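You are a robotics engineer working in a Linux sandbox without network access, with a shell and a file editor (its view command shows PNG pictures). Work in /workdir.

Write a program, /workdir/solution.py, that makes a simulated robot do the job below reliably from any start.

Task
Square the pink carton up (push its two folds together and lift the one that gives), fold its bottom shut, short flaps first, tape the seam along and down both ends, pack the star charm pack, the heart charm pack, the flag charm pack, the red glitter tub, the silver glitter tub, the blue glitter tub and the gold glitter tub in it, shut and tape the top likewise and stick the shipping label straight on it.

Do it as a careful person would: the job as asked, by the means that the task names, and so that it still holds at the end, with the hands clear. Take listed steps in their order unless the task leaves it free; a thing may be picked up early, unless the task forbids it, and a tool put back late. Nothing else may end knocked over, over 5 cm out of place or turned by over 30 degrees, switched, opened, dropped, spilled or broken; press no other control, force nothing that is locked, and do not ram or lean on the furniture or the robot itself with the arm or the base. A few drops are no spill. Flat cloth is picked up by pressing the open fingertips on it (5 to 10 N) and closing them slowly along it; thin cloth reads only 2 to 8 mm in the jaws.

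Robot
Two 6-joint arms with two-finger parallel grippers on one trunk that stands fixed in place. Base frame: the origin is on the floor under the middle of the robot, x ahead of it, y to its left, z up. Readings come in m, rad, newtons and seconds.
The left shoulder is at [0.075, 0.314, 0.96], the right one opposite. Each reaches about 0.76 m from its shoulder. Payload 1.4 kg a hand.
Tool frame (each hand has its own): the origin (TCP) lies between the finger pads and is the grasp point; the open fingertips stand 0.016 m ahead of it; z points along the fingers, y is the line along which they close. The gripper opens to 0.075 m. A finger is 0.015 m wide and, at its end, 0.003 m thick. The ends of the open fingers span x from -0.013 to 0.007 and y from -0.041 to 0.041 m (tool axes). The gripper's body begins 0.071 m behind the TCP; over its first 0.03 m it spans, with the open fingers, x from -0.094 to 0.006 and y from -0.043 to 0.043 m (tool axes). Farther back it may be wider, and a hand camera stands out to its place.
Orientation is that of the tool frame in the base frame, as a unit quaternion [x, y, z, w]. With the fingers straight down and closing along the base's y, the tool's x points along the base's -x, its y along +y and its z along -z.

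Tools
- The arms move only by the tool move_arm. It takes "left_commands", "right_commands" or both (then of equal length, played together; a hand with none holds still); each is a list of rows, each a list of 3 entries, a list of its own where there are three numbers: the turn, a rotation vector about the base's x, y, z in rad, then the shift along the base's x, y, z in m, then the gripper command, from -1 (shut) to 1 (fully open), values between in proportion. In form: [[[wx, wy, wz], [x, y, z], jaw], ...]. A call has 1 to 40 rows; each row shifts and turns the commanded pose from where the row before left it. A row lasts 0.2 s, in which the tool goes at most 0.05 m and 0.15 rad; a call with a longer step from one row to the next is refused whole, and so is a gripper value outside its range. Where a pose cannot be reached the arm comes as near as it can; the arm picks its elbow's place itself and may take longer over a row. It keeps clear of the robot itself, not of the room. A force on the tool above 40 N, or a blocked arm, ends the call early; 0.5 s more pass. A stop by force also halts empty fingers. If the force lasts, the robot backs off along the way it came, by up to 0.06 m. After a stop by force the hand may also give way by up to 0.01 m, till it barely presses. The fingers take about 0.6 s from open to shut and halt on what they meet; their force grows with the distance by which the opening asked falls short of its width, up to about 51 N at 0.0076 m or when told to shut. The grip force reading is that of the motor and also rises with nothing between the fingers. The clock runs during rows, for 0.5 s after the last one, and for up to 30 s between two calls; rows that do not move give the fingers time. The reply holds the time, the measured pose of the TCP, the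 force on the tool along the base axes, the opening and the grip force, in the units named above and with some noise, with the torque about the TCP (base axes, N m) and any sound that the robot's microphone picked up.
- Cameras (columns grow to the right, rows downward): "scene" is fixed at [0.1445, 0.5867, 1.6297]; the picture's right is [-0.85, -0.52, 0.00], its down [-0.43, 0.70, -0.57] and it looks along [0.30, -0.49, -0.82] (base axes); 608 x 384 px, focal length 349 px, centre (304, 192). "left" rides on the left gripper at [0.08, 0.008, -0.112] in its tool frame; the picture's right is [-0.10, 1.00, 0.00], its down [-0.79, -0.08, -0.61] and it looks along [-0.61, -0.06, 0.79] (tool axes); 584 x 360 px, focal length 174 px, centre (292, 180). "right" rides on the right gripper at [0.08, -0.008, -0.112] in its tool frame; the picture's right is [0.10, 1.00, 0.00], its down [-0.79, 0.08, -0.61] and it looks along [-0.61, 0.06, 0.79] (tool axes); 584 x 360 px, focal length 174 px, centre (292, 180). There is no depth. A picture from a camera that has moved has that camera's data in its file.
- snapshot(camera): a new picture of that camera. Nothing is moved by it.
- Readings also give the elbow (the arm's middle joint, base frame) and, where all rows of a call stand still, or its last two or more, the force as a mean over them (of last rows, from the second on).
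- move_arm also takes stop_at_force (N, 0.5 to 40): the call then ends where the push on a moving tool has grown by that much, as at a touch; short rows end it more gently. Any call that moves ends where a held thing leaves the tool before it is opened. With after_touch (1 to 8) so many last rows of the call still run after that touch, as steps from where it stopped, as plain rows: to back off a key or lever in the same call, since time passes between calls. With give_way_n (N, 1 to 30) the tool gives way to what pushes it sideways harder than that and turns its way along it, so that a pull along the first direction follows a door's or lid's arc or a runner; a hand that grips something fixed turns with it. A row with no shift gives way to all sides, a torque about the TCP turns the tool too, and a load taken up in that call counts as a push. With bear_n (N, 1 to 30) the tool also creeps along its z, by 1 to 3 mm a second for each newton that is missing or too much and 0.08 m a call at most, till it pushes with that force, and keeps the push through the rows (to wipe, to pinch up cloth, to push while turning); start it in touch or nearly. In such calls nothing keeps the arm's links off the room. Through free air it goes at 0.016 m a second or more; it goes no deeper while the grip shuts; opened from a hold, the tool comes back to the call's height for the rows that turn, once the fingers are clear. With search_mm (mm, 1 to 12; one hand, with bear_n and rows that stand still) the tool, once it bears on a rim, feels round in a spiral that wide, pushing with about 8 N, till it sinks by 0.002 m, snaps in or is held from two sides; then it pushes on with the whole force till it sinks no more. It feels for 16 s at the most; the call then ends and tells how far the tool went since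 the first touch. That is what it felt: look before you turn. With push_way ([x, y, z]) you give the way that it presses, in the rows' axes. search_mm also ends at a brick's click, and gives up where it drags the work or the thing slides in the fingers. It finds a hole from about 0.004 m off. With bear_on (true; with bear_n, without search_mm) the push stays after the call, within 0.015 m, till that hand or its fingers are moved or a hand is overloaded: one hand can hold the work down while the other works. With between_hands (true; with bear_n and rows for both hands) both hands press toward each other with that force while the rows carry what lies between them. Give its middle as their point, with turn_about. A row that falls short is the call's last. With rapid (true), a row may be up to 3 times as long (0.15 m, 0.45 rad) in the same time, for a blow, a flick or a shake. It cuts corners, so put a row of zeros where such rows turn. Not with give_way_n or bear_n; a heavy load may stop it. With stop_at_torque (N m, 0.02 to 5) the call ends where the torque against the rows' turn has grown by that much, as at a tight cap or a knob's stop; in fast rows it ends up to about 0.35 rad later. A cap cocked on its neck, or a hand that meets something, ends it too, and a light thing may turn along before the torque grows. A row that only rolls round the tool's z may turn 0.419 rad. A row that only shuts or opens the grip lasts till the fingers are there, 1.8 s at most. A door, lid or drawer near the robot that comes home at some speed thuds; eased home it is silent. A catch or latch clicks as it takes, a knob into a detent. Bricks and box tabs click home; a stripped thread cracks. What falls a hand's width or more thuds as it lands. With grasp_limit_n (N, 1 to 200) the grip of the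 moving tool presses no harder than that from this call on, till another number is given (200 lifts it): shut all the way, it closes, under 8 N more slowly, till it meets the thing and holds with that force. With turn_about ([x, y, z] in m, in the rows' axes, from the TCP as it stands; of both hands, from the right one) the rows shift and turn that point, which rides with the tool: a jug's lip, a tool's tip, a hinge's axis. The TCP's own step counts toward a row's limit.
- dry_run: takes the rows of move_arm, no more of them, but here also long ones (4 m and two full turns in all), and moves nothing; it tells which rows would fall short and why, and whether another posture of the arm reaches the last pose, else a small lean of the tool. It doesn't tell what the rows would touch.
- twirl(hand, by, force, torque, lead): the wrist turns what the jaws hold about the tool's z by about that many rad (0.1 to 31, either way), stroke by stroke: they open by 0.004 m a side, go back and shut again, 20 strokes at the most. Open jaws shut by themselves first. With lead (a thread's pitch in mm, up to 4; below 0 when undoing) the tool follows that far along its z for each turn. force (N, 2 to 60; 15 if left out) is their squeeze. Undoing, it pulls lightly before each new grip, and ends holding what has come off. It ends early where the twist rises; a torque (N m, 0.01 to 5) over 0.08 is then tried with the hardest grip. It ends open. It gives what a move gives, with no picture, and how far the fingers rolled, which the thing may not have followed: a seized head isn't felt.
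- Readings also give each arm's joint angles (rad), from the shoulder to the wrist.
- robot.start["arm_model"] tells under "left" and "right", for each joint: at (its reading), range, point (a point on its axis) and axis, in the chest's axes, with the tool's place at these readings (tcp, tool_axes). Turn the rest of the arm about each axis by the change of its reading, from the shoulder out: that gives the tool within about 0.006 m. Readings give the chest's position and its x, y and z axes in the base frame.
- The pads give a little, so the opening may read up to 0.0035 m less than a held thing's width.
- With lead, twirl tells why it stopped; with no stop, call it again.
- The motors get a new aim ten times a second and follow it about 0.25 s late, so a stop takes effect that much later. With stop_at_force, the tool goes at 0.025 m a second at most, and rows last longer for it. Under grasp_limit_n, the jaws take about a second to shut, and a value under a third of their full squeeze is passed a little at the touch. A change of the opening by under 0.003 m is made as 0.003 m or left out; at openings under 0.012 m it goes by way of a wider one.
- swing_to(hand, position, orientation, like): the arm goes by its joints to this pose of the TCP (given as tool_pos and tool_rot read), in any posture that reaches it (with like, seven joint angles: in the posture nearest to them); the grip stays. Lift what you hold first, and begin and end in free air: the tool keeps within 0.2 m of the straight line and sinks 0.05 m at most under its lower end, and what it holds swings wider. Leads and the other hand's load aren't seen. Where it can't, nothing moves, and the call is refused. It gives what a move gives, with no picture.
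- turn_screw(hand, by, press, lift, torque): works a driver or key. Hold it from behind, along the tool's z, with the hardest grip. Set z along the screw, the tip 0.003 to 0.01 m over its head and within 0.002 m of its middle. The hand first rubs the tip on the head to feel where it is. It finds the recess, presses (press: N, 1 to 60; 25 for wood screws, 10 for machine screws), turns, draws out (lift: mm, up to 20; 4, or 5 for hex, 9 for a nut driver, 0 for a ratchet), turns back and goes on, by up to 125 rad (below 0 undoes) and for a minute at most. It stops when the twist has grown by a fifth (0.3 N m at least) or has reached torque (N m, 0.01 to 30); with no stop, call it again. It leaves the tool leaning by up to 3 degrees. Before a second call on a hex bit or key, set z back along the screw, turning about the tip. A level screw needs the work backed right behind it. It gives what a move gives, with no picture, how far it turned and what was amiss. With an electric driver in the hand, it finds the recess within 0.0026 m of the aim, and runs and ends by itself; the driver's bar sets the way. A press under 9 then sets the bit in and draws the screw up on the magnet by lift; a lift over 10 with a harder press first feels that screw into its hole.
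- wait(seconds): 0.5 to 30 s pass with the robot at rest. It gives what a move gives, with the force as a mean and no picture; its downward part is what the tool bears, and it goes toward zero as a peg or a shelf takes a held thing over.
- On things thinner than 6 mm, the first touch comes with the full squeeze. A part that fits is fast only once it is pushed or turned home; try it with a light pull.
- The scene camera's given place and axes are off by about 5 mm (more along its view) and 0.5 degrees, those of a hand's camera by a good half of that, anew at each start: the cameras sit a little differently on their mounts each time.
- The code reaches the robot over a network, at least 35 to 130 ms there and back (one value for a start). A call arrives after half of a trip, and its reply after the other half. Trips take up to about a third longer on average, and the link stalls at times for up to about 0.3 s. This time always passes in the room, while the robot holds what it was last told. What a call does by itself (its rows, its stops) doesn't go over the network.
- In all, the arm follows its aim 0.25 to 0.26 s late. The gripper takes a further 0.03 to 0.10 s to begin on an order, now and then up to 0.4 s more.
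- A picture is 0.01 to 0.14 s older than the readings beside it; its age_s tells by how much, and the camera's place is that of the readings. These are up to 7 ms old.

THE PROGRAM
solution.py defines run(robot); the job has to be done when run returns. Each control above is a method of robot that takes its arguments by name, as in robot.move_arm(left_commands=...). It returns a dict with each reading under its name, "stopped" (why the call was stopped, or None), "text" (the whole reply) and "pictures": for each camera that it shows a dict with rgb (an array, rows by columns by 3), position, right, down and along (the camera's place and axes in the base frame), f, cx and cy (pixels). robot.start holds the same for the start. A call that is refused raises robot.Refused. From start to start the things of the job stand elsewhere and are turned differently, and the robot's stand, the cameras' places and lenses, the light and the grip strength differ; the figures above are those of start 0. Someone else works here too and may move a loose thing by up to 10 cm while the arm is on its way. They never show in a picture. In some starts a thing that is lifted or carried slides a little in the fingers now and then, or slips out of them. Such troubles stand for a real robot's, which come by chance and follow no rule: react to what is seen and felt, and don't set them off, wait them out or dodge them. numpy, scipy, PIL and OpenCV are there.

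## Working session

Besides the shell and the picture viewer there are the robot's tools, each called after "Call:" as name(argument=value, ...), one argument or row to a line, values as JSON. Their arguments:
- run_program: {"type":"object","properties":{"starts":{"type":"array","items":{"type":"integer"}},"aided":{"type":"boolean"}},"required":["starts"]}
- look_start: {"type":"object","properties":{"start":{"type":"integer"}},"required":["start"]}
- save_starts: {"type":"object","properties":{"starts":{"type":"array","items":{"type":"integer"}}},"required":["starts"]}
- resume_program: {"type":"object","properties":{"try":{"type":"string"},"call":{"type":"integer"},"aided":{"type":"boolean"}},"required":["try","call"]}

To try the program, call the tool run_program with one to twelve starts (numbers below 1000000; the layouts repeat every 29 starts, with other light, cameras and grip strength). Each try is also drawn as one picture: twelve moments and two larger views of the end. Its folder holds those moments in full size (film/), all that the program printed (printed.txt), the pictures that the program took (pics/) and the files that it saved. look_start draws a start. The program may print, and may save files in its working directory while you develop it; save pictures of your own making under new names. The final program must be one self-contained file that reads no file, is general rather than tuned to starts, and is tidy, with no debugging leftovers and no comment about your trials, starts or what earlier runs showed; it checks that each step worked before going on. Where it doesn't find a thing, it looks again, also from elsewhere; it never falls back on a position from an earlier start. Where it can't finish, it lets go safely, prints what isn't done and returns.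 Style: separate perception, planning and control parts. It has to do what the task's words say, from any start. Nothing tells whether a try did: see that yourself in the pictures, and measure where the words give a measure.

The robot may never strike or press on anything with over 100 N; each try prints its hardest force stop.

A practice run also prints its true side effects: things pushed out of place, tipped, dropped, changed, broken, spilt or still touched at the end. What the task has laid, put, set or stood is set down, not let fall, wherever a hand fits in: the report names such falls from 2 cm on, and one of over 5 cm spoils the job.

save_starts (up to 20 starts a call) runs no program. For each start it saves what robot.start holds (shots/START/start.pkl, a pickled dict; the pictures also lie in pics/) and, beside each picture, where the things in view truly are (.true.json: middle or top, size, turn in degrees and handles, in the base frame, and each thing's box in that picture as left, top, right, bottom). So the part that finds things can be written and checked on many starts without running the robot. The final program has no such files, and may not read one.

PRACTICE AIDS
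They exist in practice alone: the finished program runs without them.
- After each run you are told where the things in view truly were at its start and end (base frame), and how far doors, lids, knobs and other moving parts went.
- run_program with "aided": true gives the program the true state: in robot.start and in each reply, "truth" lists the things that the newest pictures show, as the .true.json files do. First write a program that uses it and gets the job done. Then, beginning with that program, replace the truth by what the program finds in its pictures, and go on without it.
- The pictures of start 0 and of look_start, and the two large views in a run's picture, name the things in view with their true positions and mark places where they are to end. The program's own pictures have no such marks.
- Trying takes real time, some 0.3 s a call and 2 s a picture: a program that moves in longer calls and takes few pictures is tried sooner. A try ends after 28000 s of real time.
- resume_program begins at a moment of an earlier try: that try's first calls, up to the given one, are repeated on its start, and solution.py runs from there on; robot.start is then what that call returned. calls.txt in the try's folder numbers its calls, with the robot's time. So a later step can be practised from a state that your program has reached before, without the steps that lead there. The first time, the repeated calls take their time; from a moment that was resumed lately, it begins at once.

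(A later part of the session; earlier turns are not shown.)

```bash
cd /workdir && cat prog/f_poses.py
```

```text
from e_routes import *

# ---------------------------------------------------------------------------------------------------------------------
# Planning: where the hands look from, and where things are put
# ---------------------------------------------------------------------------------------------------------------------

REST = {hand: frame((0.3, 0.42 * SIDE[hand], 0.98), pointing(0, 20)) for hand in HANDS}
# Joint values that show the flat carton under widely different turns of each wrist joint.
CALIBRATION = {"left": [(0.72, -0.03, 2.58, -0.67, 1.26, -1.58), (0.38, -0.25, 2.28, 0.17, 0.86, -0.66),
                        (0.14, 0.72, 1.28, 1.02, 0.6, 0.34), (1.02, 0.94, 1.03, 0.26, 1.57, 1.59),
                        (0.5, 0.13, 2.58, -0.6, 1.26, 1.69), (1.03, 0.69, 0.9, 1.17, 2.18, 0.06),
                        (1.14, 1.27, 0.67, 0.06, 2.15, -0.92)],
               "right": [(-0.32, 0.02, 2.58, -0.75, 1.69, -1.56), (-0.66, 0.07, 2.07, 0.48, 1.0, -0.82),
                         (-0.91, 0.63, 1.66, 0.93, 0.44, -0.46), (-0.12, 0.66, 1.41, 1.22, 1.03, 0.39),
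                         (1.06, 0.61, 1.61, 0.93, 2.56, -0.74), (0.86, 0.36, 1.88, 0.77, 2.56, 1.1),
                         (0.6, 0.0, 2.57, -0.64, 1.84, 1.56)]}
OVER_GOODS = [frame((x, 0.12, z), pointing(0, pitch)) for x, z, pitch in ((0.32, 0.92, 0), (0.46, 0.92, 12), (0.56, 0.93, 26))]
OVER_GUN = [frame((x, -0.56, 0.95), pointing(-20, pitch)) for x, pitch in ((0.36, 8), (0.5, 24))]
UNSURVEYED = FURNITURE + [Solid(frame(), (0.2, -1, 0), (1, 1, 0.83)), Solid(frame(), (0.6, -0.6, 0), (1, 0.1, 1.05))]
HOVER = 0.07 * Z
BRUSHING = -0.6
ACROSS, PACKING, SLANT = -85.0, -78.0, -40.0


@dataclass
class Scene:
    """What is known of the table. `goods` holds what stands on it; `gun` is None while it is in the hand.

    `becoming` holds the other shapes that the carton may have while it is being worked on.
    """

    carton: Carton
    goods: dict
    gun: np.ndarray
    label: Thing
    front: float
    clutter: list
    side: float = 0.28
    packed: tuple = ()
    becoming: tuple = ()

    def solids(self, *without):
        """All obstacles but the named ones."""
        named = {"table": [TABLE_TOP], "carton": [self.carton.solid()], "gun": [] if self.gun is None else Gun.solids(self.gun)}
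        named.update((kind, [thing.solid()]) for kind, thing in self.goods.items())
        return STAND + self.clutter + [solid for name in named if name not in without for solid in named[name]]

    def bench(self):
        """The place, within reach of both hands, at which the carton is worked on."""
        return vec(np.clip(self.front + 0.17, 0.445, 0.5), -0.165)

    def handover(self):
        """The place beside the carton at which the left hand sets goods down for the right one."""
        return vec(max(0.38, self.front + 0.06), 0.085)

    def working_room(self):
        """What the carton sweeps as it is turned round and over."""
        return [Solid(upright(self.bench(), 0), (-x, -y, 0), (x, y, 0.2)) for x, y in ((0.15, 0.13), (0.09, 0.165))]

    def missing(self):
        return [kind for kind in GOODS if kind not in self.goods and kind not in self.packed]


def room(hand, *poses):
    return min(ARMS[hand].solve(T)[1] for T in poses)


def spheres_at(hand, T, opening, load=()):
    return balls(hand, ARMS[hand].solve(T)[0], opening, load)


def swept(hand, poses, opening):
    """Boxes round those parts of a hand that come down among the things on the table."""
    low = [ball for T in poses for ball in spheres_at(hand, T, opening) if ball[2] - ball[3] < TABLE + 0.075]
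    return [Solid(frame(ball[:3]), -ball[3] - vec(0, 0, 0.012), (ball[3], ball[3], 0.1)) for ball in low]


def merit(hand, poses, solids, opening, enough=0.012):
    """How comfortable poses are: 1 when they are well within reach and clear of the solids, under 0 when they are not.

    Down to BRUSHING, only the generous wrapping of the hand is in the way, not the hand itself.
    """
    reach = room(hand, *poses) / 0.25 - 0.2
    if reach < 0:
        return reach - 10
    free = min(clearance(spheres_at(hand, T, opening), solids) for T in poses) / enough + 0.4
    return min(reach, 1) * min(free, 1) if free > 0 else free


def eye(target, distance, R):
    """The pose in which a hand's camera sees a point from a distance, clear of its own fingers."""
    return frame(np.asarray(target) - R @ (vec(0.08, 0, -0.112) + distance * vec(-sin(12), 0, cos(12))), R)


def vantage(hand, carton, solids):
    """A pose from which a hand sees the whole carton from its own side."""
    target = np.vstack(carton.parts()).mean(0)
    options = [eye(target, distance, pointing(-SIDE[hand] * yaw, pitch))
               for distance in (0.38, 0.42, 0.34) for pitch in (35, 45, 25) for yaw in (60, 50, 70, 40)]
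    return max(options, key=lambda T: merit(hand, [T], solids, 0.075, 0.06))


def over_carton(hand, carton, solids):
    """A pose from which a hand sees the floor of the open carton."""
    options = [eye(vec(*carton.place, TABLE), distance, pointing(-SIDE[hand] * yaw, pitch))
               for distance in (0.38, 0.35) for pitch in (5, 12, 20) for yaw in (12, 40, 70)]
    return max(options, key=lambda T: merit(hand, [T], solids, 0.075))


def retreat(hand, T, top):
    """Poses that take a hand back from where it works, and up to a height if it reaches that."""
    back = shifted(backed(T, 0.025), 0.015 * Z)
    rise = np.clip(top - back[2, 3], 0.03, 0.2)
    options = [shifted(backed(back, farther), share * rise * Z) for share in (1, 0.6, 0.3) for farther in (0, 0.04)]
    return [pose for pose in (back, next((pose for pose in options if room(hand, pose) > 0.05), back)) if room(hand, pose) > 0] or [T]


def opening_for(thing):
    return min(2 * thing.kind.half + 0.024, 0.075)


def hover(T):
    """Above a grasp, and for a slanting one somewhat nearer."""
    return shifted(T, HOVER - 0.02 * T[:3, 2] * [1, 1, 0])


def comfort(hand, thing, T, solids):
    return merit(hand, [T, hover(T)], solids, opening_for(thing))


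def best_grasp(hand, thing, solids):
    """The most comfortable way to take a thing from above by two opposite sides, and its merit.

    Far things are taken with the hand slanting, nearer than by their middle, and if need be a little askew.
    """
    yaws = sorted(wrap(thing.yaw + np.arange(0, 360, thing.kind.symmetry or 15)), key=lambda yaw: abs(yaw + 25 * SIDE[hand]))
    best = -np.inf, None
    for pitch, askew, worth in ((12, 0, 1), (0, 0, 1), (24, 0, 1), (-15, 0, 1), (36, 0, 0.95), (44, 0, 0.9), (50, 0, 0.8),
                                (50, 12, 0.5), (50, -12, 0.5)):
        short = (thing.kind.half - 0.016) * (pitch > 45)
        for yaw in yaws:
            if best[0] < worth:
                T = upright(thing.place, yaw + askew) @ frame((-short, 0, 0.0225), pointing(0, pitch))
                value = comfort(hand, thing, T, solids)
                best = max(best, (min(value, value * worth), T), key=lambda option: option[0])
    return best[::-1]


def best_release(hand, thing, grasp, places, solids, fits):
    """Where among the places a thing held in a grasp is best set down: the thing as it then stands, and the pose."""
    held, best = inv(upright(thing.place, thing.yaw)) @ grasp, (0.0, None, None)
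    for rank, place in enumerate(places):
        worth = 1 - 0.5 * rank / len(places)
        for turn in (0, 15, -15, 30, -30, 45, -45, 60, -60):
            there, T = Thing(thing.kind, place, thing.yaw + turn), upright(place, thing.yaw + turn) @ held
            if best[0] < worth and (value := worth * comfort(hand, there, T, solids)) > best[0]:
                best = max(best, (value * fits(there), there, T), key=lambda option: option[0])
    return best[1:]


def stowing_grasp(thing, solids):
    """The best grasp in which the right hand leans over a thing nearly as it has to inside the carton, and its merit."""
    best = -np.inf, None
    for slack, worth in ((0, 1), (6, 0.8), (-6, 0.8), (11, 0.5), (-11, 0.5)):
        for yaw in thing.yaw + np.arange(0, 360, thing.kind.symmetry or 15):
            if best[0] < worth:
                T = upright(thing.place, yaw) @ frame(Stowage.grip(thing.kind) * Z, pointing(0, slack - Stowage.SLOTS[thing.kind][3]))
                value = comfort("right", thing, T, solids)
                best = max(best, (min(value, value * worth), T), key=lambda option: option[0])
    return best[::-1]


def access(thing, scene):
    """The merit with which a thing can be taken once the carton stands open for packing."""
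    solids = STAND + scene.clutter + [Carton(scene.bench(), PACKING, floored=True).folded(near=-27, far=-27).solid()]
    value = best_grasp("left", thing, solids)[1]
    return value if value > 0.3 else max(value, stowing_grasp(thing, solids)[1])


def footprint(thing):
    return np.array([[*thing.place, TABLE + 0.02, thing.kind.half * (1.3 if thing.kind.symmetry else 1)]])


def free_places(thing, scene, wanted, keep_out):
    """Places on the table with room round them, from the nearest to the one wanted on."""
    places = grid((scene.front + 0.06, -0.1), (scene.front + 0.37, scene.side - 0.045), TABLE + 0.02, 0.015).reshape(-1, 3)
    size = footprint(thing)[0, 3]
    free = np.min([solid.distance(places) for solid in scene.solids("table", thing.kind)], 0) - size
    allowed = np.min([solid.distance(places) for solid in keep_out], 0) > size + 0.008
    cost = np.linalg.norm(places[:, :2] - wanted, axis=1) + 10 * (0.03 - free).clip(0)
    return [places[k, :2] for k in np.argsort(cost) if allowed[k] and free[k] > 0.01][:80]


def gun_grip(way):
    """The tool in the gun's frame: for carrying with a given pitch, or for taping with the camera over the roll."""
    return frame(Gun.GRIP, pointing(180, -28) if way == "taping" else pointing(0, way))


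def gun_merit(G, way, scene):
    T = G @ gun_grip(way)
    return merit("right", [T, hover(T)], scene.solids("table", "gun"), 0.06)


def gun_berth(scene, way, taping, keep_out):
    """A place to which the gun can be carried in a grip, out of the way, and if asked for, be taken up for taping."""
    solids, best = scene.solids("table", "gun") + keep_out, (0.1, None)
    dispenser = Solid(upright((scene.front + 0.27, scene.gun[1, 3] - 0.15), 0), (0, -1, 0), (1, 0, 0.1))
    for x, y, yaw in itertools.product(np.arange(0.03, 0.2, 0.02), np.arange(-0.8, -0.42, 0.02), range(-10, 60, 5)):
        G = upright((scene.front + x, y), yaw, Gun.HEIGHT) @ frame(-Gun.GRIP * [1, 1, 0])
        if room("right", G @ gun_grip("taping" if taping else way)) > 0.2:
            value = min(clearance(Gun.spheres(G), solids + [dispenser]) / 0.03, 1 - 0.3 * gap(G, scene.gun)[0])
            if value > best[0]:
                value *= min(gun_merit(G, grip, scene) for grip in (way, "taping")[:1 + taping])
                best = (value, G) if value > best[0] else best
    return best[1]


# ---------------------------------------------------------------------------------------------------------------------
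# Planning: the hands on the carton
# ---------------------------------------------------------------------------------------------------------------------


def fingertip(p, R, at=(0.0, 0.0)):
    """The pose that brings a point of the fingertips' end to p."""
    return frame(p, R) @ frame(-TIP - vec(*at, 0))


def touching(p, normal, R):
    """The pose in which the shut fingertips touch a surface at p."""
    return fingertip(p - min((TIP_CORNERS - TIP) @ R.T @ normal) * normal, R)


class Folds:
    """Poses at the two folds of the lying carton, by y and z across it; the right fingers cradle theirs as it rises."""

    LEFT, RIGHT, CRADLE, ARM = LONG / 2 + 0.002, -LONG / 2 - SHORT - 0.002, 0.05, SHORT + 0.002

    def __init__(self, carton):
        self.frame = upright(carton.place, carton.yaw + 90)
        self.across, self.hinge = self.frame[:3, 1], vec(-LONG / 2, 0.003)
        self.x, self.pitch, self.ease = np.interp(carton.place[0], [0.35, 0.5], [0.03, -0.02]), 20.0, 0.0
        while self.pitch < 40 and room("left", shifted(self.left(), HOVER)) < 0.25:
            self.pitch += 2
        while self.ease < 1.2 and room("right", shifted(self.right(), HOVER), self.lifting(60)[0]) < 0.12:
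            self.ease += 0.1

    def left(self):
        """The left fingertip on the table beside its fold."""
        return self.frame @ fingertip((self.x, self.LEFT + 0.01, 0), pointing(15, self.pitch, -38), (0.007, -0.003))

    def right(self, y=RIGHT - 0.012, z=0.005, angle=0.0):
        """The corner of the right hand's lower finger at a point: to begin with, as high as the notch in the fold."""
        risen = ramp(angle, 25, 75)
        R = pointing((12 - 8 * self.ease) * (1 - risen), 25 + 2 * self.ease - 10 * risen * (1 - self.ease), self.roll(angle))
        return self.frame @ fingertip((self.x, y, z), R, (-0.008, -self.CRADLE / 2))

    def roll(self, angle):
        return np.interp(angle, [20, 60, 90, 145], vec(35, 45, 45, 20) - self.ease * vec(9, 7, 0, 0))

    def room(self):
        """What the two hands take up beside the folds."""
        return swept("left", [self.left(), shifted(self.left(), 0.02 * self.across)], 0) + \
            swept("right", [self.right(), shifted(self.right(), -0.02 * self.across)], self.CRADLE)

    def feel(self, T):
        """Takes the place of the hinge from the pose in which the right finger touches its fold."""
        fold = apply(inv(self.frame) @ T, TIP + [-0.008, -self.CRADLE / 2, 0])[1:]
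        self.hinge = fold + self.ARM * vec(cos(2), -sin(2))

    def lifting(self, angle, out=0.0):
        """The right hand's pose and push when its wall stands at an angle to the table."""
        fold = self.hinge + self.ARM * vec(-cos(angle), sin(angle))
        risen, roll = ramp(angle, 25, 75), self.roll(angle)
        depth = risen * self.CRADLE / 2 / np.tan(np.radians(max(angle, 90) / 2)) - out
        p = fold + depth * vec(sin(roll), -cos(roll)) - ramp(angle, 60, 90) * self.CRADLE / 2 * vec(cos(roll), sin(roll))
        way = unit(vec(0, *(self.hinge + [LONG, 0] - fold)) if angle <= 100 else vec(0, 0.3, -1))
        return self.right(*p, angle), self.frame[:3, :3] @ way * np.interp(angle, [12, 30, 60, 100, 110], [20, 10, 4, 4, 6])


FLAP_GRIP = frame((-0.055, 0, 0), axes(X, y=-Z))


def upper_flap_grip(carton):
    """Poses in which the right hand takes the near flap of the lying carton's upper wall and bends it up."""
    edge = apply(carton.flap("left"), (0, 0, FLAP))
    R = rot(Z, carton.yaw + 90) @ rot(Y, 50) @ FLAP_GRIP[:3, :3]
    around = frame(edge + 0.018 * R[:, 2] - 0.02 * R[:, 1], R)
    return backed(around, 0.06), around, frame(edge + 0.02 * R[:, 2] + rot(Z, carton.yaw + 90) @ vec(0.012, 0, 0.05), R)


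def standing_grip(carton, flare, inward, rise):
    """The hand on that same flap, now the standing carton's right one."""
    hinge = carton.frame() @ frame((0, inward - SHORT / 2 - BOARD / 2, 0.003 + rise))
    return hinge @ frame(R=rot(Z, -90) @ rot(Y, 90 + flare)) @ FLAP_GRIP


def partway(carton, goal, s):
    return replace(carton, place=carton.place + s * (goal.place - carton.place), yaw=carton.yaw + s * (goal.yaw - carton.yaw))


def apart(carton, other):
    return np.linalg.norm(carton.place - other.place) > 0.01 or abs(carton.yaw - other.yaw) > 3


def squaring_place(scene):
    """The flat carton, slid as little as gives the hands room at its folds and at its near flap."""
    usual = replace(scene.carton, place=vec(max(0.43, scene.front + 0.15), -0.2), yaw=-90.0)
    for share, margin in ((0, 0.0), (0.5, 0.015), (0.75, 0.015)):
        carton = partway(scene.carton, usual, share)
        left = spheres_at("left", Folds(carton).left(), 0)
        right = np.vstack([spheres_at("right", T, 0.075) for T in upper_flap_grip(replace(carton, lean=6.0))])
        if min(clearance(left, STAND + scene.clutter), clearance(right, STAND) - 0.02) > margin:
            return carton
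    return usual


def sliding(carton, hand, height=0.0):
    """A hand's shut fingertips on the flat carton, toward its own side."""
    def pose(pitch, height):
        point = apply(upright(carton.place, carton.yaw + 90), (-0.015, 0.145 * SIDE[hand] - SHORT / 2, 2 * BOARD + height))
        return touching(point, Z, pointing(-40 * SIDE[hand], pitch))

    return pose(least_pitch(hand, lambda pitch: pose(pitch, 0.06), 20 if hand == "left" else 5), height)


def hinge_axes(carton, side):
    """A wall's outward normal, and the direction along it that leads away from the robot."""
    F = carton.flap(side, 0)
    return F[:3, 1], F[:3, 0] * np.sign(F[0, 0])


def on_flap(carton, side, angle, R, reach, along, out=0.0):
    """The shut fingertips on a flap's outer face, so far from its hinge and so far along it."""
    F = carton.flap(side, angle)
    return touching(apply(F, (0, BOARD / 2 + out, reach)) + along * hinge_axes(carton, side)[1], F[:3, 1], R)


def ramping(carton, side, angle, out=0.0):
    """The sloping flank of the right hand's shut fingers on the edge of a short flap: it bears down on it steeply."""
    normal, along = hinge_axes(carton, side)
    R = axes(-Z + 0.36 * (along + normal), x=normal - 0.25 * along * (side == "near"))
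    F, flank = carton.flap(side, angle), R @ vec(-sin(43), 0, -cos(43))
    up = flank / np.linalg.norm(flank - (flank @ along) * along) if flank @ F[:3, 1] < 0 else F[:3, 2]
    lift = BOARD / 2 + out + max(0, -0.015 * R[:, 0] @ F[:3, 1])
    return fingertip(apply(F, (0, lift, FLAP - 0.001)) - 0.011 * up, R, (-0.008, 0))


def overbending(carton, hand, angle, out=0.0):
    """A hand's shut fingertips on the short flap at its own side; the hand leans further where it has far to reach."""
    side, lean, forward, offset = ("near", 0.65, 0.53, 0.025) if hand == "left" else ("far", 0.47, 0.32, 0.01)
    normal, along = hinge_axes(carton, side)
    skew = 0.3 if hand == "left" else 0.55 * ramp(angle, 85, 10) * carton.floored
    for ease in np.arange(0, 0.5, 0.02):
        R = axes(-Z - (lean + ease * ramp(angle, 130, 70)) * normal + (forward + ease) * along, x=normal - skew * along)
        T = on_flap(carton, side, angle, R, 0.065, offset, out)
        if room(hand, T) > 0.25:
            break
    return T


def between_flaps(carton, height, across=-0.025, lean=22):
    """The right hand's fingertips in the gap between the short flaps, opening toward them."""
    return carton.frame() @ fingertip((0, across, height), axes(vec(0, sin(lean), -cos(lean)), x=-Y))


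def flap_grip(carton, angle, off=0.0):
    """The left hand gripping the long flap at its side by the near end."""
    F, along = carton.flap("left", angle), carton.frame()[:3, 0]
    z = sin(66) * along - cos(66) * F[:3, 2]
    return frame(apply(F, (0.05 + off) * Z) - (0.088 + 0.3 * off) * along, axes(z, x=-along))


def flap_push(carton, side, angle, rest):
    """The force that holds a long flap at an angle against the spring of its crease."""
    return -carton.flap(side, angle)[:3, 1] * np.clip(0.17 * (angle - rest), 0, 0.06 * max(angle, 0) + 1.2)


def least_pitch(hand, pose, lowest, enough=0.22):
    """The least pitch, from the lowest on, at which a hand has room in pose(pitch)."""
    return next((pitch for pitch in np.arange(lowest, lowest + 24, 1.5) if room(hand, pose(pitch)) > enough), lowest + 24)


def pressing(carton, side, angle, out=0.0):
    """A hand's shut fingertips on the long flap at its own side."""
    def pose(pitch):
        R = pointing(carton.yaw - 25, pitch) if side == "left" else pointing(carton.yaw + 15, pitch, np.interp(angle, [0, 90], [42, 35]))
        return on_flap(carton, side, angle, R, np.interp(angle, [40, 90], [0.063, 0.055]), -0.02, out)

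    return pose(least_pitch(side, pose, np.interp(angle, [35, 90], [52, 40]) if side == "left" else 20))


def astride(carton, angle, height=0.0):
    """The left hand's pose and opening when its fingertips bear on both long flaps near their near ends."""
    span = SHORT + BOARD * (1 + cos(angle))
    opening = min(0.075, span - 2 * 0.057 * sin(angle))
    reach = min(FLAP, (span - opening) / 2 / sin(angle))

    def pose(pitch):
        return carton.frame() @ fingertip((-0.075, 0, reach * cos(angle) + BOARD / 2 + height), pointing(-8, pitch), (0.007, 0))

    return pose(least_pitch("left", pose, 37)), opening


def steadying(carton, height=0.0):
    """The left hand's shut fingertips on the shut end, beside the tape's way."""
    def pose(pitch):
        return carton.frame() @ touching(vec(-0.025, 0.055, BOARD / 2 + height), Z, pointing(-43, pitch, 0, -47))

    return pose(least_pitch("left", pose, 47))


class Seam:
    """The roller's way up the far wall, along the seam and down the near wall.

    A station is (along, height, the gun's tilt, the slope of the surface), in the carton's frame. `felt` tells for
    each of the three faces how much farther out than it was seen the roller has met it.
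    """

    END, TOP, TAIL = LONG / 2 + BOARD + 0.01, BOARD / 2 + 0.01, -0.056
    READY, START, RISE = (END + 0.045, 0.0, 74, 90), (END, TAIL, 76, 90), [(END, -0.028, 74, 90), (END, -0.006, 72, 90)]
    CREST, ONSET = [(END - 0.003, TOP - 0.005, 71, 45), (END - 0.02, TOP, 70, 0)], [(0.07, TOP, 70, 0), (0.04, TOP, 68, 0)]
    RUN = [(0.0, TOP, 58, 0), (-0.04, TOP, 47, 0), (-0.075, TOP, 39, 0), (-0.106, TOP, 36, 0)]
    BRINK, BEYOND, UNDER = (0.004 - END, TOP, 36, 0), (-END, TOP - 0.003, 36, -90), (-END, -0.009, 36, -90)
    FALL = [(-END, -0.03, 38, -90), (-END, TAIL, 40, -90)]
    CUT = [(-END, TAIL, 50, -90), (-END, TAIL, 58, -90), (-END, TAIL, 65, -90), (-END, TAIL, 72, -90)]

    def __init__(self, carton):
        self.frame, self.felt = carton.frame(), {90: 0.0, 0: 0.0, -90: 0.0}

    def normal(self, station):
        return self.frame[:3, :3] @ vec(sin(station[3]), 0, cos(station[3]))

    def gun(self, station, out=0.0):
        along, height, tilt, _ = station
        roller = along + (self.felt[90] if along > 0 else -self.felt[-90]), 0, height + self.felt[0]
        return shifted(self.frame @ frame(roller, rot(Y, tilt) @ rot(X, 90)) @ frame(-Gun.ROLLER), out * self.normal(station))

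    def within_reach(self):
        return room("right", *(self.gun(station) @ gun_grip("taping") for station in (self.READY, self.START, *self.CREST))) > 0.12

    def miss(self, station, G):
        """How far the roller of a gun is from a station."""
        return apply(G, Gun.ROLLER) - apply(self.gun(station), Gun.ROLLER)

    def feel(self, station, G):
        """Shifts the way to where the roller has met a face, unless that is too far off to be the carton."""
        miss = self.miss(station, G) @ self.normal(station)
        if station[3] in self.felt and abs(self.felt[station[3]] + miss) < 0.025:
            self.felt[station[3]] += miss


class Pinch:
    """Both hands' shut fingertips on opposite walls of the carton that stands bottom up: on its sides or on its ends.

    On the ends the tips lie on with their whole edge, whose friction is enough to tilt the lifted carton.
    """

    CARRIED = 46.0

    def __init__(self, ends):
        self.ends = ends
        self.normals = {hand: SIDE[hand] * (-X if ends else Y) for hand in HANDS}
        middle, half = (vec(0, -0.004, -0.038), LONG / 2) if ends else (vec(-0.055, 0, -0.02), SHORT / 2)
        self.middle, self.half = middle, half + BOARD

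    def facing(self, hand, yaw, tilt):
        if self.ends:
            lean = 42 if hand == "left" else np.interp(yaw, [-85, -55], [38, 27])
            return pointing(yaw + 90, np.interp(tilt, [0, self.CARRIED, 90], [58, 58 - self.CARRIED, 28]), -SIDE[hand] * lean)
        if hand == "left":
            return pointing(yaw, 55, np.interp(yaw, [-58, -20], [-17, -38]), -45)
        return pointing(yaw, np.interp(yaw, [-58, -20], [-10, 25]), 32, 20)

    def poses(self, carton, out=0.0, tilt=0.0, lift=0.0):
        """The hands' poses and outward normals, with the carton tilted away from the robot on its farther lower edge."""
        edge = frame((0, SHORT / 2 + BOARD, -carton.depth()))
        F = shifted(carton.frame() @ edge @ frame(R=rot(X, -tilt)) @ inv(edge), lift * Z)
        return {hand: (touching(apply(F, self.middle + (self.half + out) * normal), F[:3, :3] @ normal,
                                self.facing(hand, carton.yaw, tilt)), F[:3, :3] @ normal) for hand, normal in self.normals.items()}


def flaring(carton, hand, angle, off=0.0):
    """A hand's shut fingertips on the inner face of the short flap at its own side, and the push that bends it out."""
    side = "near" if hand == "left" else "far"

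    def pose(pitch, F):
        point = apply(F, (0, -BOARD / 2 - off, 0.06)) - 0.01 * hinge_axes(carton, side)[1]
        return touching(point, -F[:3, 1], pointing(carton.yaw + 90 - 25 * (hand == "left"), pitch))

    pitch = least_pitch(hand, lambda pitch: shifted(pose(pitch, carton.flap(side, 15)), 0.045 * Z), 27 if hand == "left" else 15)
    F = carton.flap(side, angle)
    return pose(pitch, F), F[:3, 1] * (0 if off else 1 - 0.06 * angle)


class Stowage:
    """How the goods lie in the carton, in one layer, and how the right hand gets them there between the walls.

    A slot is (x, y, yaw, the hand's lean along the carton, its lean across it), in the carton's frame.
    """

    SLOTS = dict(zip(GOODS, [(-0.067, 0.034, -10, 22, 14), (0.068, 0.031, 12, 18, 14), (0.001, 0.033, 12, 5, 14),
                             (-0.083, -0.023, 0, 22, 0), (0.083, -0.023, 0, 22, 0), (-0.034, -0.022, 0, 15, 0),
                             (0.034, -0.021, 0, 8, 2)]))
    FLOOR = 2 * BOARD

    @staticmethod
    def grip(kind):
        return 0.025 if kind.symmetry else 0.029

    @classmethod
    def way(cls, carton, kind):
        """Poses from above the flaps down to where the thing is let go."""
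        x, y, yaw, lean, roll = cls.SLOTS[kind]
        stations = ((0.8 * x, 0, 0.19), 14), ((0.85 * x, 0.3 * y, 0.09), max(roll, 5)), ((x, 0.9 * y, 0.045), roll), ((x, y, 0.006), roll)
        floor = upright(carton.place, carton.yaw, TABLE + cls.FLOOR + cls.grip(kind))
        return [floor @ frame(p, rot(Z, yaw) @ rot(X, across) @ pointing(180 * (x > 0), -lean)) for p, across in stations]


class Sticker:
    """The label in the left fingers, which pinch its free end, askew if the carton or the reach asks for that.

    Poses are given in the frame of the label as it lies on the feeder, or as it is to lie beside the carton's seam.
    """

    def __init__(self, scene):
        self.feeder = upright(scene.label.place, wrap(scene.label.yaw, 180), TABLE + LABEL.height)
        solids = [solid for solid in scene.solids() if solid.distance(self.feeder[:3, 3]) > 0.01]
        self.merit = -np.inf
        for askew, dip in itertools.product((-15, -30, -45, -60), (16, 22, 28)):
            T = self.feeder @ self.pinch(dip, askew=askew)
            value = merit("left", [T, backed(T, 0.04)], solids, 0.03)
            if value > self.merit + 0.05:
                self.merit, self.askew, self.dip = value, askew, dip

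    @staticmethod
    def place(carton):
        return carton.frame() @ frame((-0.005, 0.037, BOARD / 2))

    def pinch(self, dip, forward=0.0, up=0.0, askew=None):
        R = rot(Y, dip) @ pointing(self.askew if askew is None else askew, 90, 0, 90)
        return fingertip((forward - 0.034, 0, up), R)

    def peeling(self):
        return [self.feeder @ self.pinch(*at) for at in ((self.dip + 6, 0.001, 0.018), (32, 0.006, 0.045), (32, 0.006, 0.085))]

    def laying(self, carton):
        """From above the carton down to where the far part of the label lies on it."""
        return [self.place(carton) @ self.pinch(*at) for at in ((28, 0.009, 0.085), (28, 0.009, 0.045), (24, 0.004, 0.022), (22, 0.001, 0.009))]

    @classmethod
    def pinning(cls, carton, height=0.0):
        """The right hand's shut fingertips on the label's far half."""
        def pose(pitch, height):
            return cls.place(carton) @ touching(vec(0.018, 0, height), Z, pointing(70, pitch))

        return pose(least_pitch("right", lambda pitch: pose(pitch, 0.09), 22), height)

    @classmethod
    def stroking(cls, carton, along, height=0.0):
        """The left hand's fingertips side by side on the label."""
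        def pose(pitch, along, height):
            return cls.place(carton) @ fingertip((along, 0, height), pointing(0, pitch), (0.007, 0))

        return pose(least_pitch("left", lambda pitch: pose(pitch, 0.04, 0.03), 37), along, height)

    @staticmethod
    def anchoring(carton, height=0.0):
        """The right hand's shut fingertips on the other flap, where they keep the carton from being dragged along."""
        return carton.frame() @ touching(vec(0.0, -0.045, BOARD / 2 + height), Z, pointing(15, 15, 32))
```

```bash
cd /workdir && cat prog/b_things.py prog/z_job.py
```

```text
from a_geometry import *

# ---------------------------------------------------------------------------------------------------------------------
# Models of the robot's hands and of the things of the job
# ---------------------------------------------------------------------------------------------------------------------

TIP = vec(0.0, 0.0, 0.016)
TIP_CORNERS = block((-0.008, -0.003, 0.016), (0.007, 0.003, 0.016))[::2]
HAND_BALLS = np.array([*((x, y, -0.08, 0.027) for x in (-0.074, -0.016) for y in (-0.026, 0.026)), (-0.044, 0.0, -0.105, 0.045),
                       (-0.044, 0.0, -0.14, 0.043), (0.03, 0.0, -0.125, 0.022), (0.085, 0.0, -0.12, 0.028)])
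FINGER_BALLS = np.array([(-0.002, -0.002, 0.009, 0.008), (-0.008, -0.005, -0.008, 0.014), (-0.02, -0.004, -0.03, 0.023),
                         (-0.047, 0.001, -0.052, 0.02)])


def balls(hand, q, opening, load=()):
    """Spheres (x, y, z, radius) that wrap a forearm, its hand and what it carries."""
    _, elbow, pitch, centre, T = ARMS[hand].links(q)
    fingers = [(FINGER_BALLS + [0, opening / 2, 0, 0]) * [1, side, 1, 1] for side in (1, -1)]
    local = np.vstack([HAND_BALLS, *fingers, np.reshape(load, (-1, 4))])
    arm = [[*(elbow + s * (pitch - elbow)), 0.045] for s in np.linspace(0, 1, 5)] + [[*centre, 0.045]]
    return np.vstack([np.column_stack([apply(T, local[:, :3]), local[:, 3]]), arm])


def finger_parts(opening):
    """The two fingers as a camera sees them, each in two convex pieces, in the tool's frame."""
    def section(depth, thickness):
        return block((-0.008 - 0.93 * depth, 0.0006, 0.016 - depth), (0.004, thickness, 0.016 - depth))[::2]

    tip, middle, root = section(0, 0.003), section(0.025, 0.0077), section(0.062, 0.023)
    return [(np.vstack(ends) + Y * opening / 2) * [1, side, 1] for side in (1, -1) for ends in ((tip, middle), (middle, root))]


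def hand_parts(opening):
    roots = [block((-0.07, opening / 2, -0.072), (0.0, opening / 2 + 0.024, -0.046)) * [1, side, 1] for side in (1, -1)]
    body = [block((-0.094, -0.05, -0.095), (-0.004, 0.05, -0.062)), block((-0.075, -0.03, -0.15), (-0.01, 0.03, -0.09))]
    return finger_parts(opening) + roots + body


class Solid:
    """A box-shaped obstacle between two corners given in a frame."""

    def __init__(self, T, low, high):
        self.pose, self.back, self.low, self.high = T, inv(T), np.array(low, float), np.array(high, float)

    def corners(self):
        return apply(self.pose, block(self.low, self.high))

    def distance(self, points):
        p = apply(self.back, points)
        beyond = np.maximum(self.low - p, p - self.high)
        return np.linalg.norm(np.maximum(beyond, 0), axis=-1) + np.minimum(beyond.max(-1), 0)


LONG, SHORT, WALL, FLAP, BOARD, SLOT = 0.22, 0.15, 0.102, 0.076, 0.0037, 0.003
SIDES = ("left", "right", "near", "far")


@dataclass(frozen=True)
class Carton:
    """The carton. Its frame lies in the rim of the end being worked on, x along the long walls, z out of that end.

    Standing, that end is up and `place` is under its middle; lying, it faces the robot at a yaw of -90 and `place`
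    is the middle of the lower wall. `lean` is how far the short walls are from square, nearly 90 when it is flat.
    """

    place: tuple
    yaw: float
    lean: float = 0.0
    standing: bool = True
    floored: bool = False
    flaps: tuple = (0.0, 0.0, 0.0, 0.0)

    def folded(self, **angles):
        return replace(self, flaps=tuple(angles.get(side, angle) for side, angle in zip(SIDES, self.flaps)))

    def angle(self, side):
        return self.flaps[SIDES.index(side)]

    def loose(self):
        """The flaps that are in sight and free to spring."""
        if not self.standing or min(self.flaps) > 80:
            return ()
        return HANDS if min(self.angle("near"), self.angle("far")) > 80 else SIDES

    def across(self):
        return vec(sin(self.lean), cos(self.lean), 0)

    def depth(self):
        return WALL + (BOARD / 2 if self.floored else FLAP)

    def frame(self):
        if self.standing:
            return upright(self.place, self.yaw, TABLE + self.depth())
        lower = upright(self.place, self.yaw, TABLE + BOARD) @ frame(R=rot(X, 90))
        return lower @ frame(self.across() * SHORT / 2 + Z * WALL / 2)

    def hinge(self, side):
        """The frame of a wall's upper hinge in the carton's own: y out of the wall, z along the open flap."""
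        sign = 1 if side in ("left", "far") else -1
        if side in ("left", "right"):
            return frame(sign * (self.across() * SHORT / 2 + BOARD / 2 * Y), axes(Z, y=sign * Y))
        normal = sign * np.cross(self.across(), Z)
        return frame(sign * LONG / 2 * X + BOARD / 2 * normal - 0.004 * Z, axes(Z, y=normal))

    def flap(self, side, angle=None):
        """The frame of a flap folded inward by an angle: y out of its outer face, z from its hinge to its edge."""
        return self.frame() @ self.hinge(side) @ frame(R=rot(X, self.angle(side) if angle is None else angle))

    def parts(self):
        """The corners of the walls, of the flaps at the working end and of those at the other, four of each."""
        walls, upper, lower, whole = [], [], [], self.frame()
        for side, angle in zip(SIDES, self.flaps):
            hinge = whole @ self.hinge(side)
            half, height = (LONG / 2, WALL) if side in ("left", "right") else (SHORT / 2, WALL - 0.008)
            flap = block((SLOT - half, -BOARD / 2, 0), (half - SLOT, BOARD / 2, FLAP))
            walls.append(apply(hinge, block((-half, -BOARD / 2, -height), (half, BOARD / 2, 0))))
            upper.append(apply(hinge @ frame(R=rot(X, angle)), flap))
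            lower.append(apply(hinge @ frame(-height * Z, rot(X, 90 if self.floored else 180)), flap))
        return walls + upper + lower

    def upper_face(self):
        """The faces that are up while the carton lies flat."""
        return [part[[2, 3, 6, 7]] for part in self.parts()[::2]]

    def solid(self):
        """A box round the carton; a little wider where it stands open, as a hand may catch under a flap."""
        points = apply(inv(self.frame()), np.vstack(self.parts()))
        margin = vec(0.012, 0.012, 0) * (min(self.flaps) < -20)
        return Solid(self.frame(), points.min(0) - margin, points.max(0) + margin)


def disc(u, v):
    return np.hypot(u, v)


def square(u, v):
    return np.maximum(abs(u), abs(v))


def oblong(u, v):
    return np.maximum(abs(u) - 0.015, abs(v))


@dataclass(frozen=True)
class Kind:
    """A thing that is known by its top: its height, half its width, and rings (from, to, colour) round its middle."""

    name: str
    height: float
    half: float
    shape: object
    zones: tuple
    symmetry: float = 0.0


def pack(name, ground, emblem):
    zones = (-1, 0.008, emblem), (0.018, 0.0235, ground), (0.0235, 0.0265, "edge"), (0.027, 0.032, "not " + ground)
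    return Kind(name + " charm pack", 0.026, 0.025, square, zones, 90.0)


def tub(name, lid):
    zones = (0.009, 0.015, lid), (0.017, 0.02, "pale"), (0.019, 0.022, "edge"), (0.023, 0.028, "not pale")
    return Kind(name + " glitter tub", 0.036, 0.02, disc, zones + ((0.021, 0.026, "not " + lid),))


GOODS = (pack("star", "teal", "pale"), pack("heart", "cream", "red"), pack("flag", "charcoal", "red"),
         tub("red", "red"), tub("silver", "white"), tub("blue", "blue"), tub("gold", "yellow"))
LABEL = Kind("shipping label", 0.075, 0.045, oblong,
             ((-1, 0.022, "pale"), (0.025, 0.029, "white"), (0.0285, 0.0315, "edge"), (0.032, 0.038, "not pale")), 180.0)
ROLL = Kind("tape roll", 0.053, 0.051, disc, ((0.01, 0.027, "blue"), (0.036, 0.048, "orange"), (0.049, 0.053, "edge")))


@dataclass(frozen=True)
class Thing:
    kind: Kind
    place: np.ndarray
    yaw: float = 0.0

    def solid(self):
        half = self.kind.half
        return Solid(upright(self.place, self.yaw), (-half, -half, 0), (half, half, self.kind.height))


def feeder(label):
    """The box that holds the label out toward the robot, and the label's free end."""
    T = upright(label.place, wrap(label.yaw, 180))
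    return [Solid(T, (-0.022, -0.053, 0), (0.1, 0.053, LABEL.height)), Solid(T, (-0.046, -0.031, 0.068), (0, 0.031, 0.08))]


class Gun:
    """The tape gun in its own frame: x from the handle toward the roller, z along the roll's axis, up as it lies."""

    HEIGHT, WEIGHT, WIDTH = TABLE + 0.029, 3.6, 0.023
    HUB, ROLLER, BALANCE, GRIP = vec(0.038, 0.011, 0), vec(0.1435, -0.0525, 0), vec(0.03, 0, 0), vec(-0.055, -0.017, -0.006)
    BALLS = np.array([(0.036, 0.0115, 0, 0.058), (0.135, -0.045, 0, 0.034), (0.09, -0.02, 0, 0.04),
                      *[(x, -0.017, 0, 0.02) for x in (-0.05, -0.08, -0.11, -0.14)]])
    ROLL, CORE = drum(HUB, 0.054, -0.027, 0.023), drum(HUB, 0.0365, 0.0225, 0.0228)
    HANDLE = np.vstack([block((-0.152, -0.017 - y, -z), (-0.024, -0.017 + y, z)) for y, z in ((0.011, 0.01), (0.005, 0.016))])

    @classmethod
    def parts(cls, G):
        return {"orange": [apply(G, cls.ROLL)], "blue": [apply(G, cls.CORE), apply(G, cls.HANDLE)]}

    @classmethod
    def spheres(cls, G):
        return np.column_stack([apply(G, cls.BALLS[:, :3]), cls.BALLS[:, 3]])

    @staticmethod
    def solids(G):
        return [Solid(G, (-0.016, -0.04, -0.029), (0.088, 0.063, 0.029)), Solid(G, (0.08, -0.063, -0.029), (0.154, 0, 0.029)),
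                Solid(G, (-0.153, -0.029, -0.029), (0.0, -0.005, 0.017))]
from n_label import *

# ---------------------------------------------------------------------------------------------------------------------
# The job
# ---------------------------------------------------------------------------------------------------------------------


class Job:
    ATTEMPTS = 3

    def __init__(self, robot):
        optics = Optics(robot.start["pictures"], {hand: read_pose(robot.start, hand) for hand in HANDS})
        self.rig = Rig(robot, optics.biases)
        self.eyes = Eyes(self.rig, optics)
        self.porter, self.gunner, self.folder, self.turner, self.labeller = (
            skill(self.rig, self.eyes) for skill in (Porter, Gunner, Folder, Turner, Labeller))
        self.taper = Taper(self.rig, self.eyes, self.gunner, self.folder, self.turner)
        self.packer = Packer(self.rig, self.eyes, self.porter)
        self.troubles = Trouble, robot.Refused

    def steps(self):
        return [("find the things", self.eyes.survey),
                ("lay the gun aside", self.gun_aside),
                ("make room", self.make_room),
                ("square the carton up", self.folder.square),
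                ("stand it bottom up", self.folder.stand),
                ("fold the bottom's short flaps", self.folder.fold_short_flaps),
                ("start the bottom's first long flap", self.folder.start_long_flap),
                ("fold the bottom's long flaps", self.folder.fold_long_flaps),
                ("tape the bottom", self.taper.tape),
                ("lay the carton on its side", self.turner.lay_down),
                ("stand it upright", self.folder.stand),
                ("open its top wide", self.packer.flare),
                *((f"pack {count} of the goods", partial(self.packer.pack, count)) for count in range(1, len(GOODS) + 1)),
                ("fold the top's short flaps", self.folder.fold_short_flaps),
                ("start the top's first long flap", self.folder.start_long_flap),
                ("fold the top's long flaps", self.folder.fold_long_flaps),
                ("tape the top", self.taper.tape),
                ("put the gun back", self.gunner.put_back),
                ("stick the label on", self.labeller.stick),
                ("smooth the label down", self.labeller.smooth)]

    def keep_out(self):
        scene = self.eyes.scene
        flat = squaring_place(scene)
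        return scene.working_room() + Folds(flat).room() + ([flat.solid()] if apart(flat, scene.carton) else [])

    def gun_aside(self):
        self.gunner.make_room(self.keep_out())

    def make_room(self):
        self.porter.make_room(self.keep_out())

    def let_go(self):
        """Draws the hands back from their work and puts down what they hold; returns the hands that are free."""
        porter, gunner = self.porter, self.gunner
        porter.back_off(porter.take_stock() + gunner.take_stock() + self.labeller.take_stock())
        if porter.burden:
            porter.set_down(*porter.burden)
        if gunner.held is not None:
            gunner.put(gunner.berth)
        return [hand for hand in HANDS if hand not in self.labeller.take_stock()]

    def recover(self):
        """After a step has gone wrong, frees the hands and sees how things stand."""
        hands = self.let_go()
        if self.eyes.scene is not None:
            self.eyes.carton_anew(hands)
            if self.eyes.scene.gun is None:
                self.eyes.gun()

    def persist(self, step):
        for attempt in range(1, self.ATTEMPTS + 1):
            try:
                if attempt > 1:
                    self.recover()
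                return step()
            except self.troubles as trouble:
                if attempt == self.ATTEMPTS:
                    raise
                print(f"Trying again: {trouble}.")

    def withdraw(self, unfinished):
        for _ in range(self.ATTEMPTS):
            try:
                if unfinished:
                    self.let_go()
                return self.rig.travel(REST, UNSURVEYED if self.eyes.scene is None else self.eyes.scene.solids())
            except self.troubles as trouble:
                print(f"While withdrawing: {trouble}.")

    def run(self):
        steps = self.steps()
        while steps:
            try:
                self.persist(steps[0][1])
            except self.troubles as trouble:
                print(f"Giving up: {trouble}. Not done: {'; '.join(words for words, _ in steps)}.")
                break
            steps.pop(0)
        self.withdraw(unfinished=bool(steps))


def run(robot):
    Job(robot).run()
```

```bash
cd /workdir && ls runs/059_start0 | head -20; ls runs/059_start0/film runs/ | tail -50
```

```text
calls.txt
ck_01_85.20.pkl
ck_02_103.00.pkl
ck_03_152.60.pkl
ck_04_180.80.pkl
ck_05_205.90.pkl
ck_06_259.80.pkl
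ck_07_346.50.pkl
ck_08_368.80.pkl
ck_09_460.70.pkl
ck_10_509.10.pkl
ck_11_535.20.pkl
ck_12_550.30.pkl
ck_13_602.90.pkl
ck_14_653.80.pkl
ck_15_701.90.pkl
ck_16_757.20.pkl
ck_17_788.80.pkl
ck_18_843.80.pkl
ck_19_894.50.pkl
046_start10
047_start10
048_start10
049_start10
050_start6
051_start6
052_start10
053_start10
054_start10
055_start10
056_start10
057_start10
058_start10
058_start14
058_start16
058_start18
058_start2
058_start22
058_start24
058_start25
058_start27
058_start28
058_start4
058_start7
059_start0
059_start1
059_start14
059_start18
059_start19
059_start20
059_start22
059_start24
059_start28
059_start6
059_start7
059_start8

runs/059_start0/film:
00_0s.png
01_1174s.png
02_1254s.png
03_1275s.png
04_1289s.png
05_1305s.png
06_1355s.png
07_1369s.png
08_1375s.png
09_1387s.png
10_1393s.png
11_1406s.png
```

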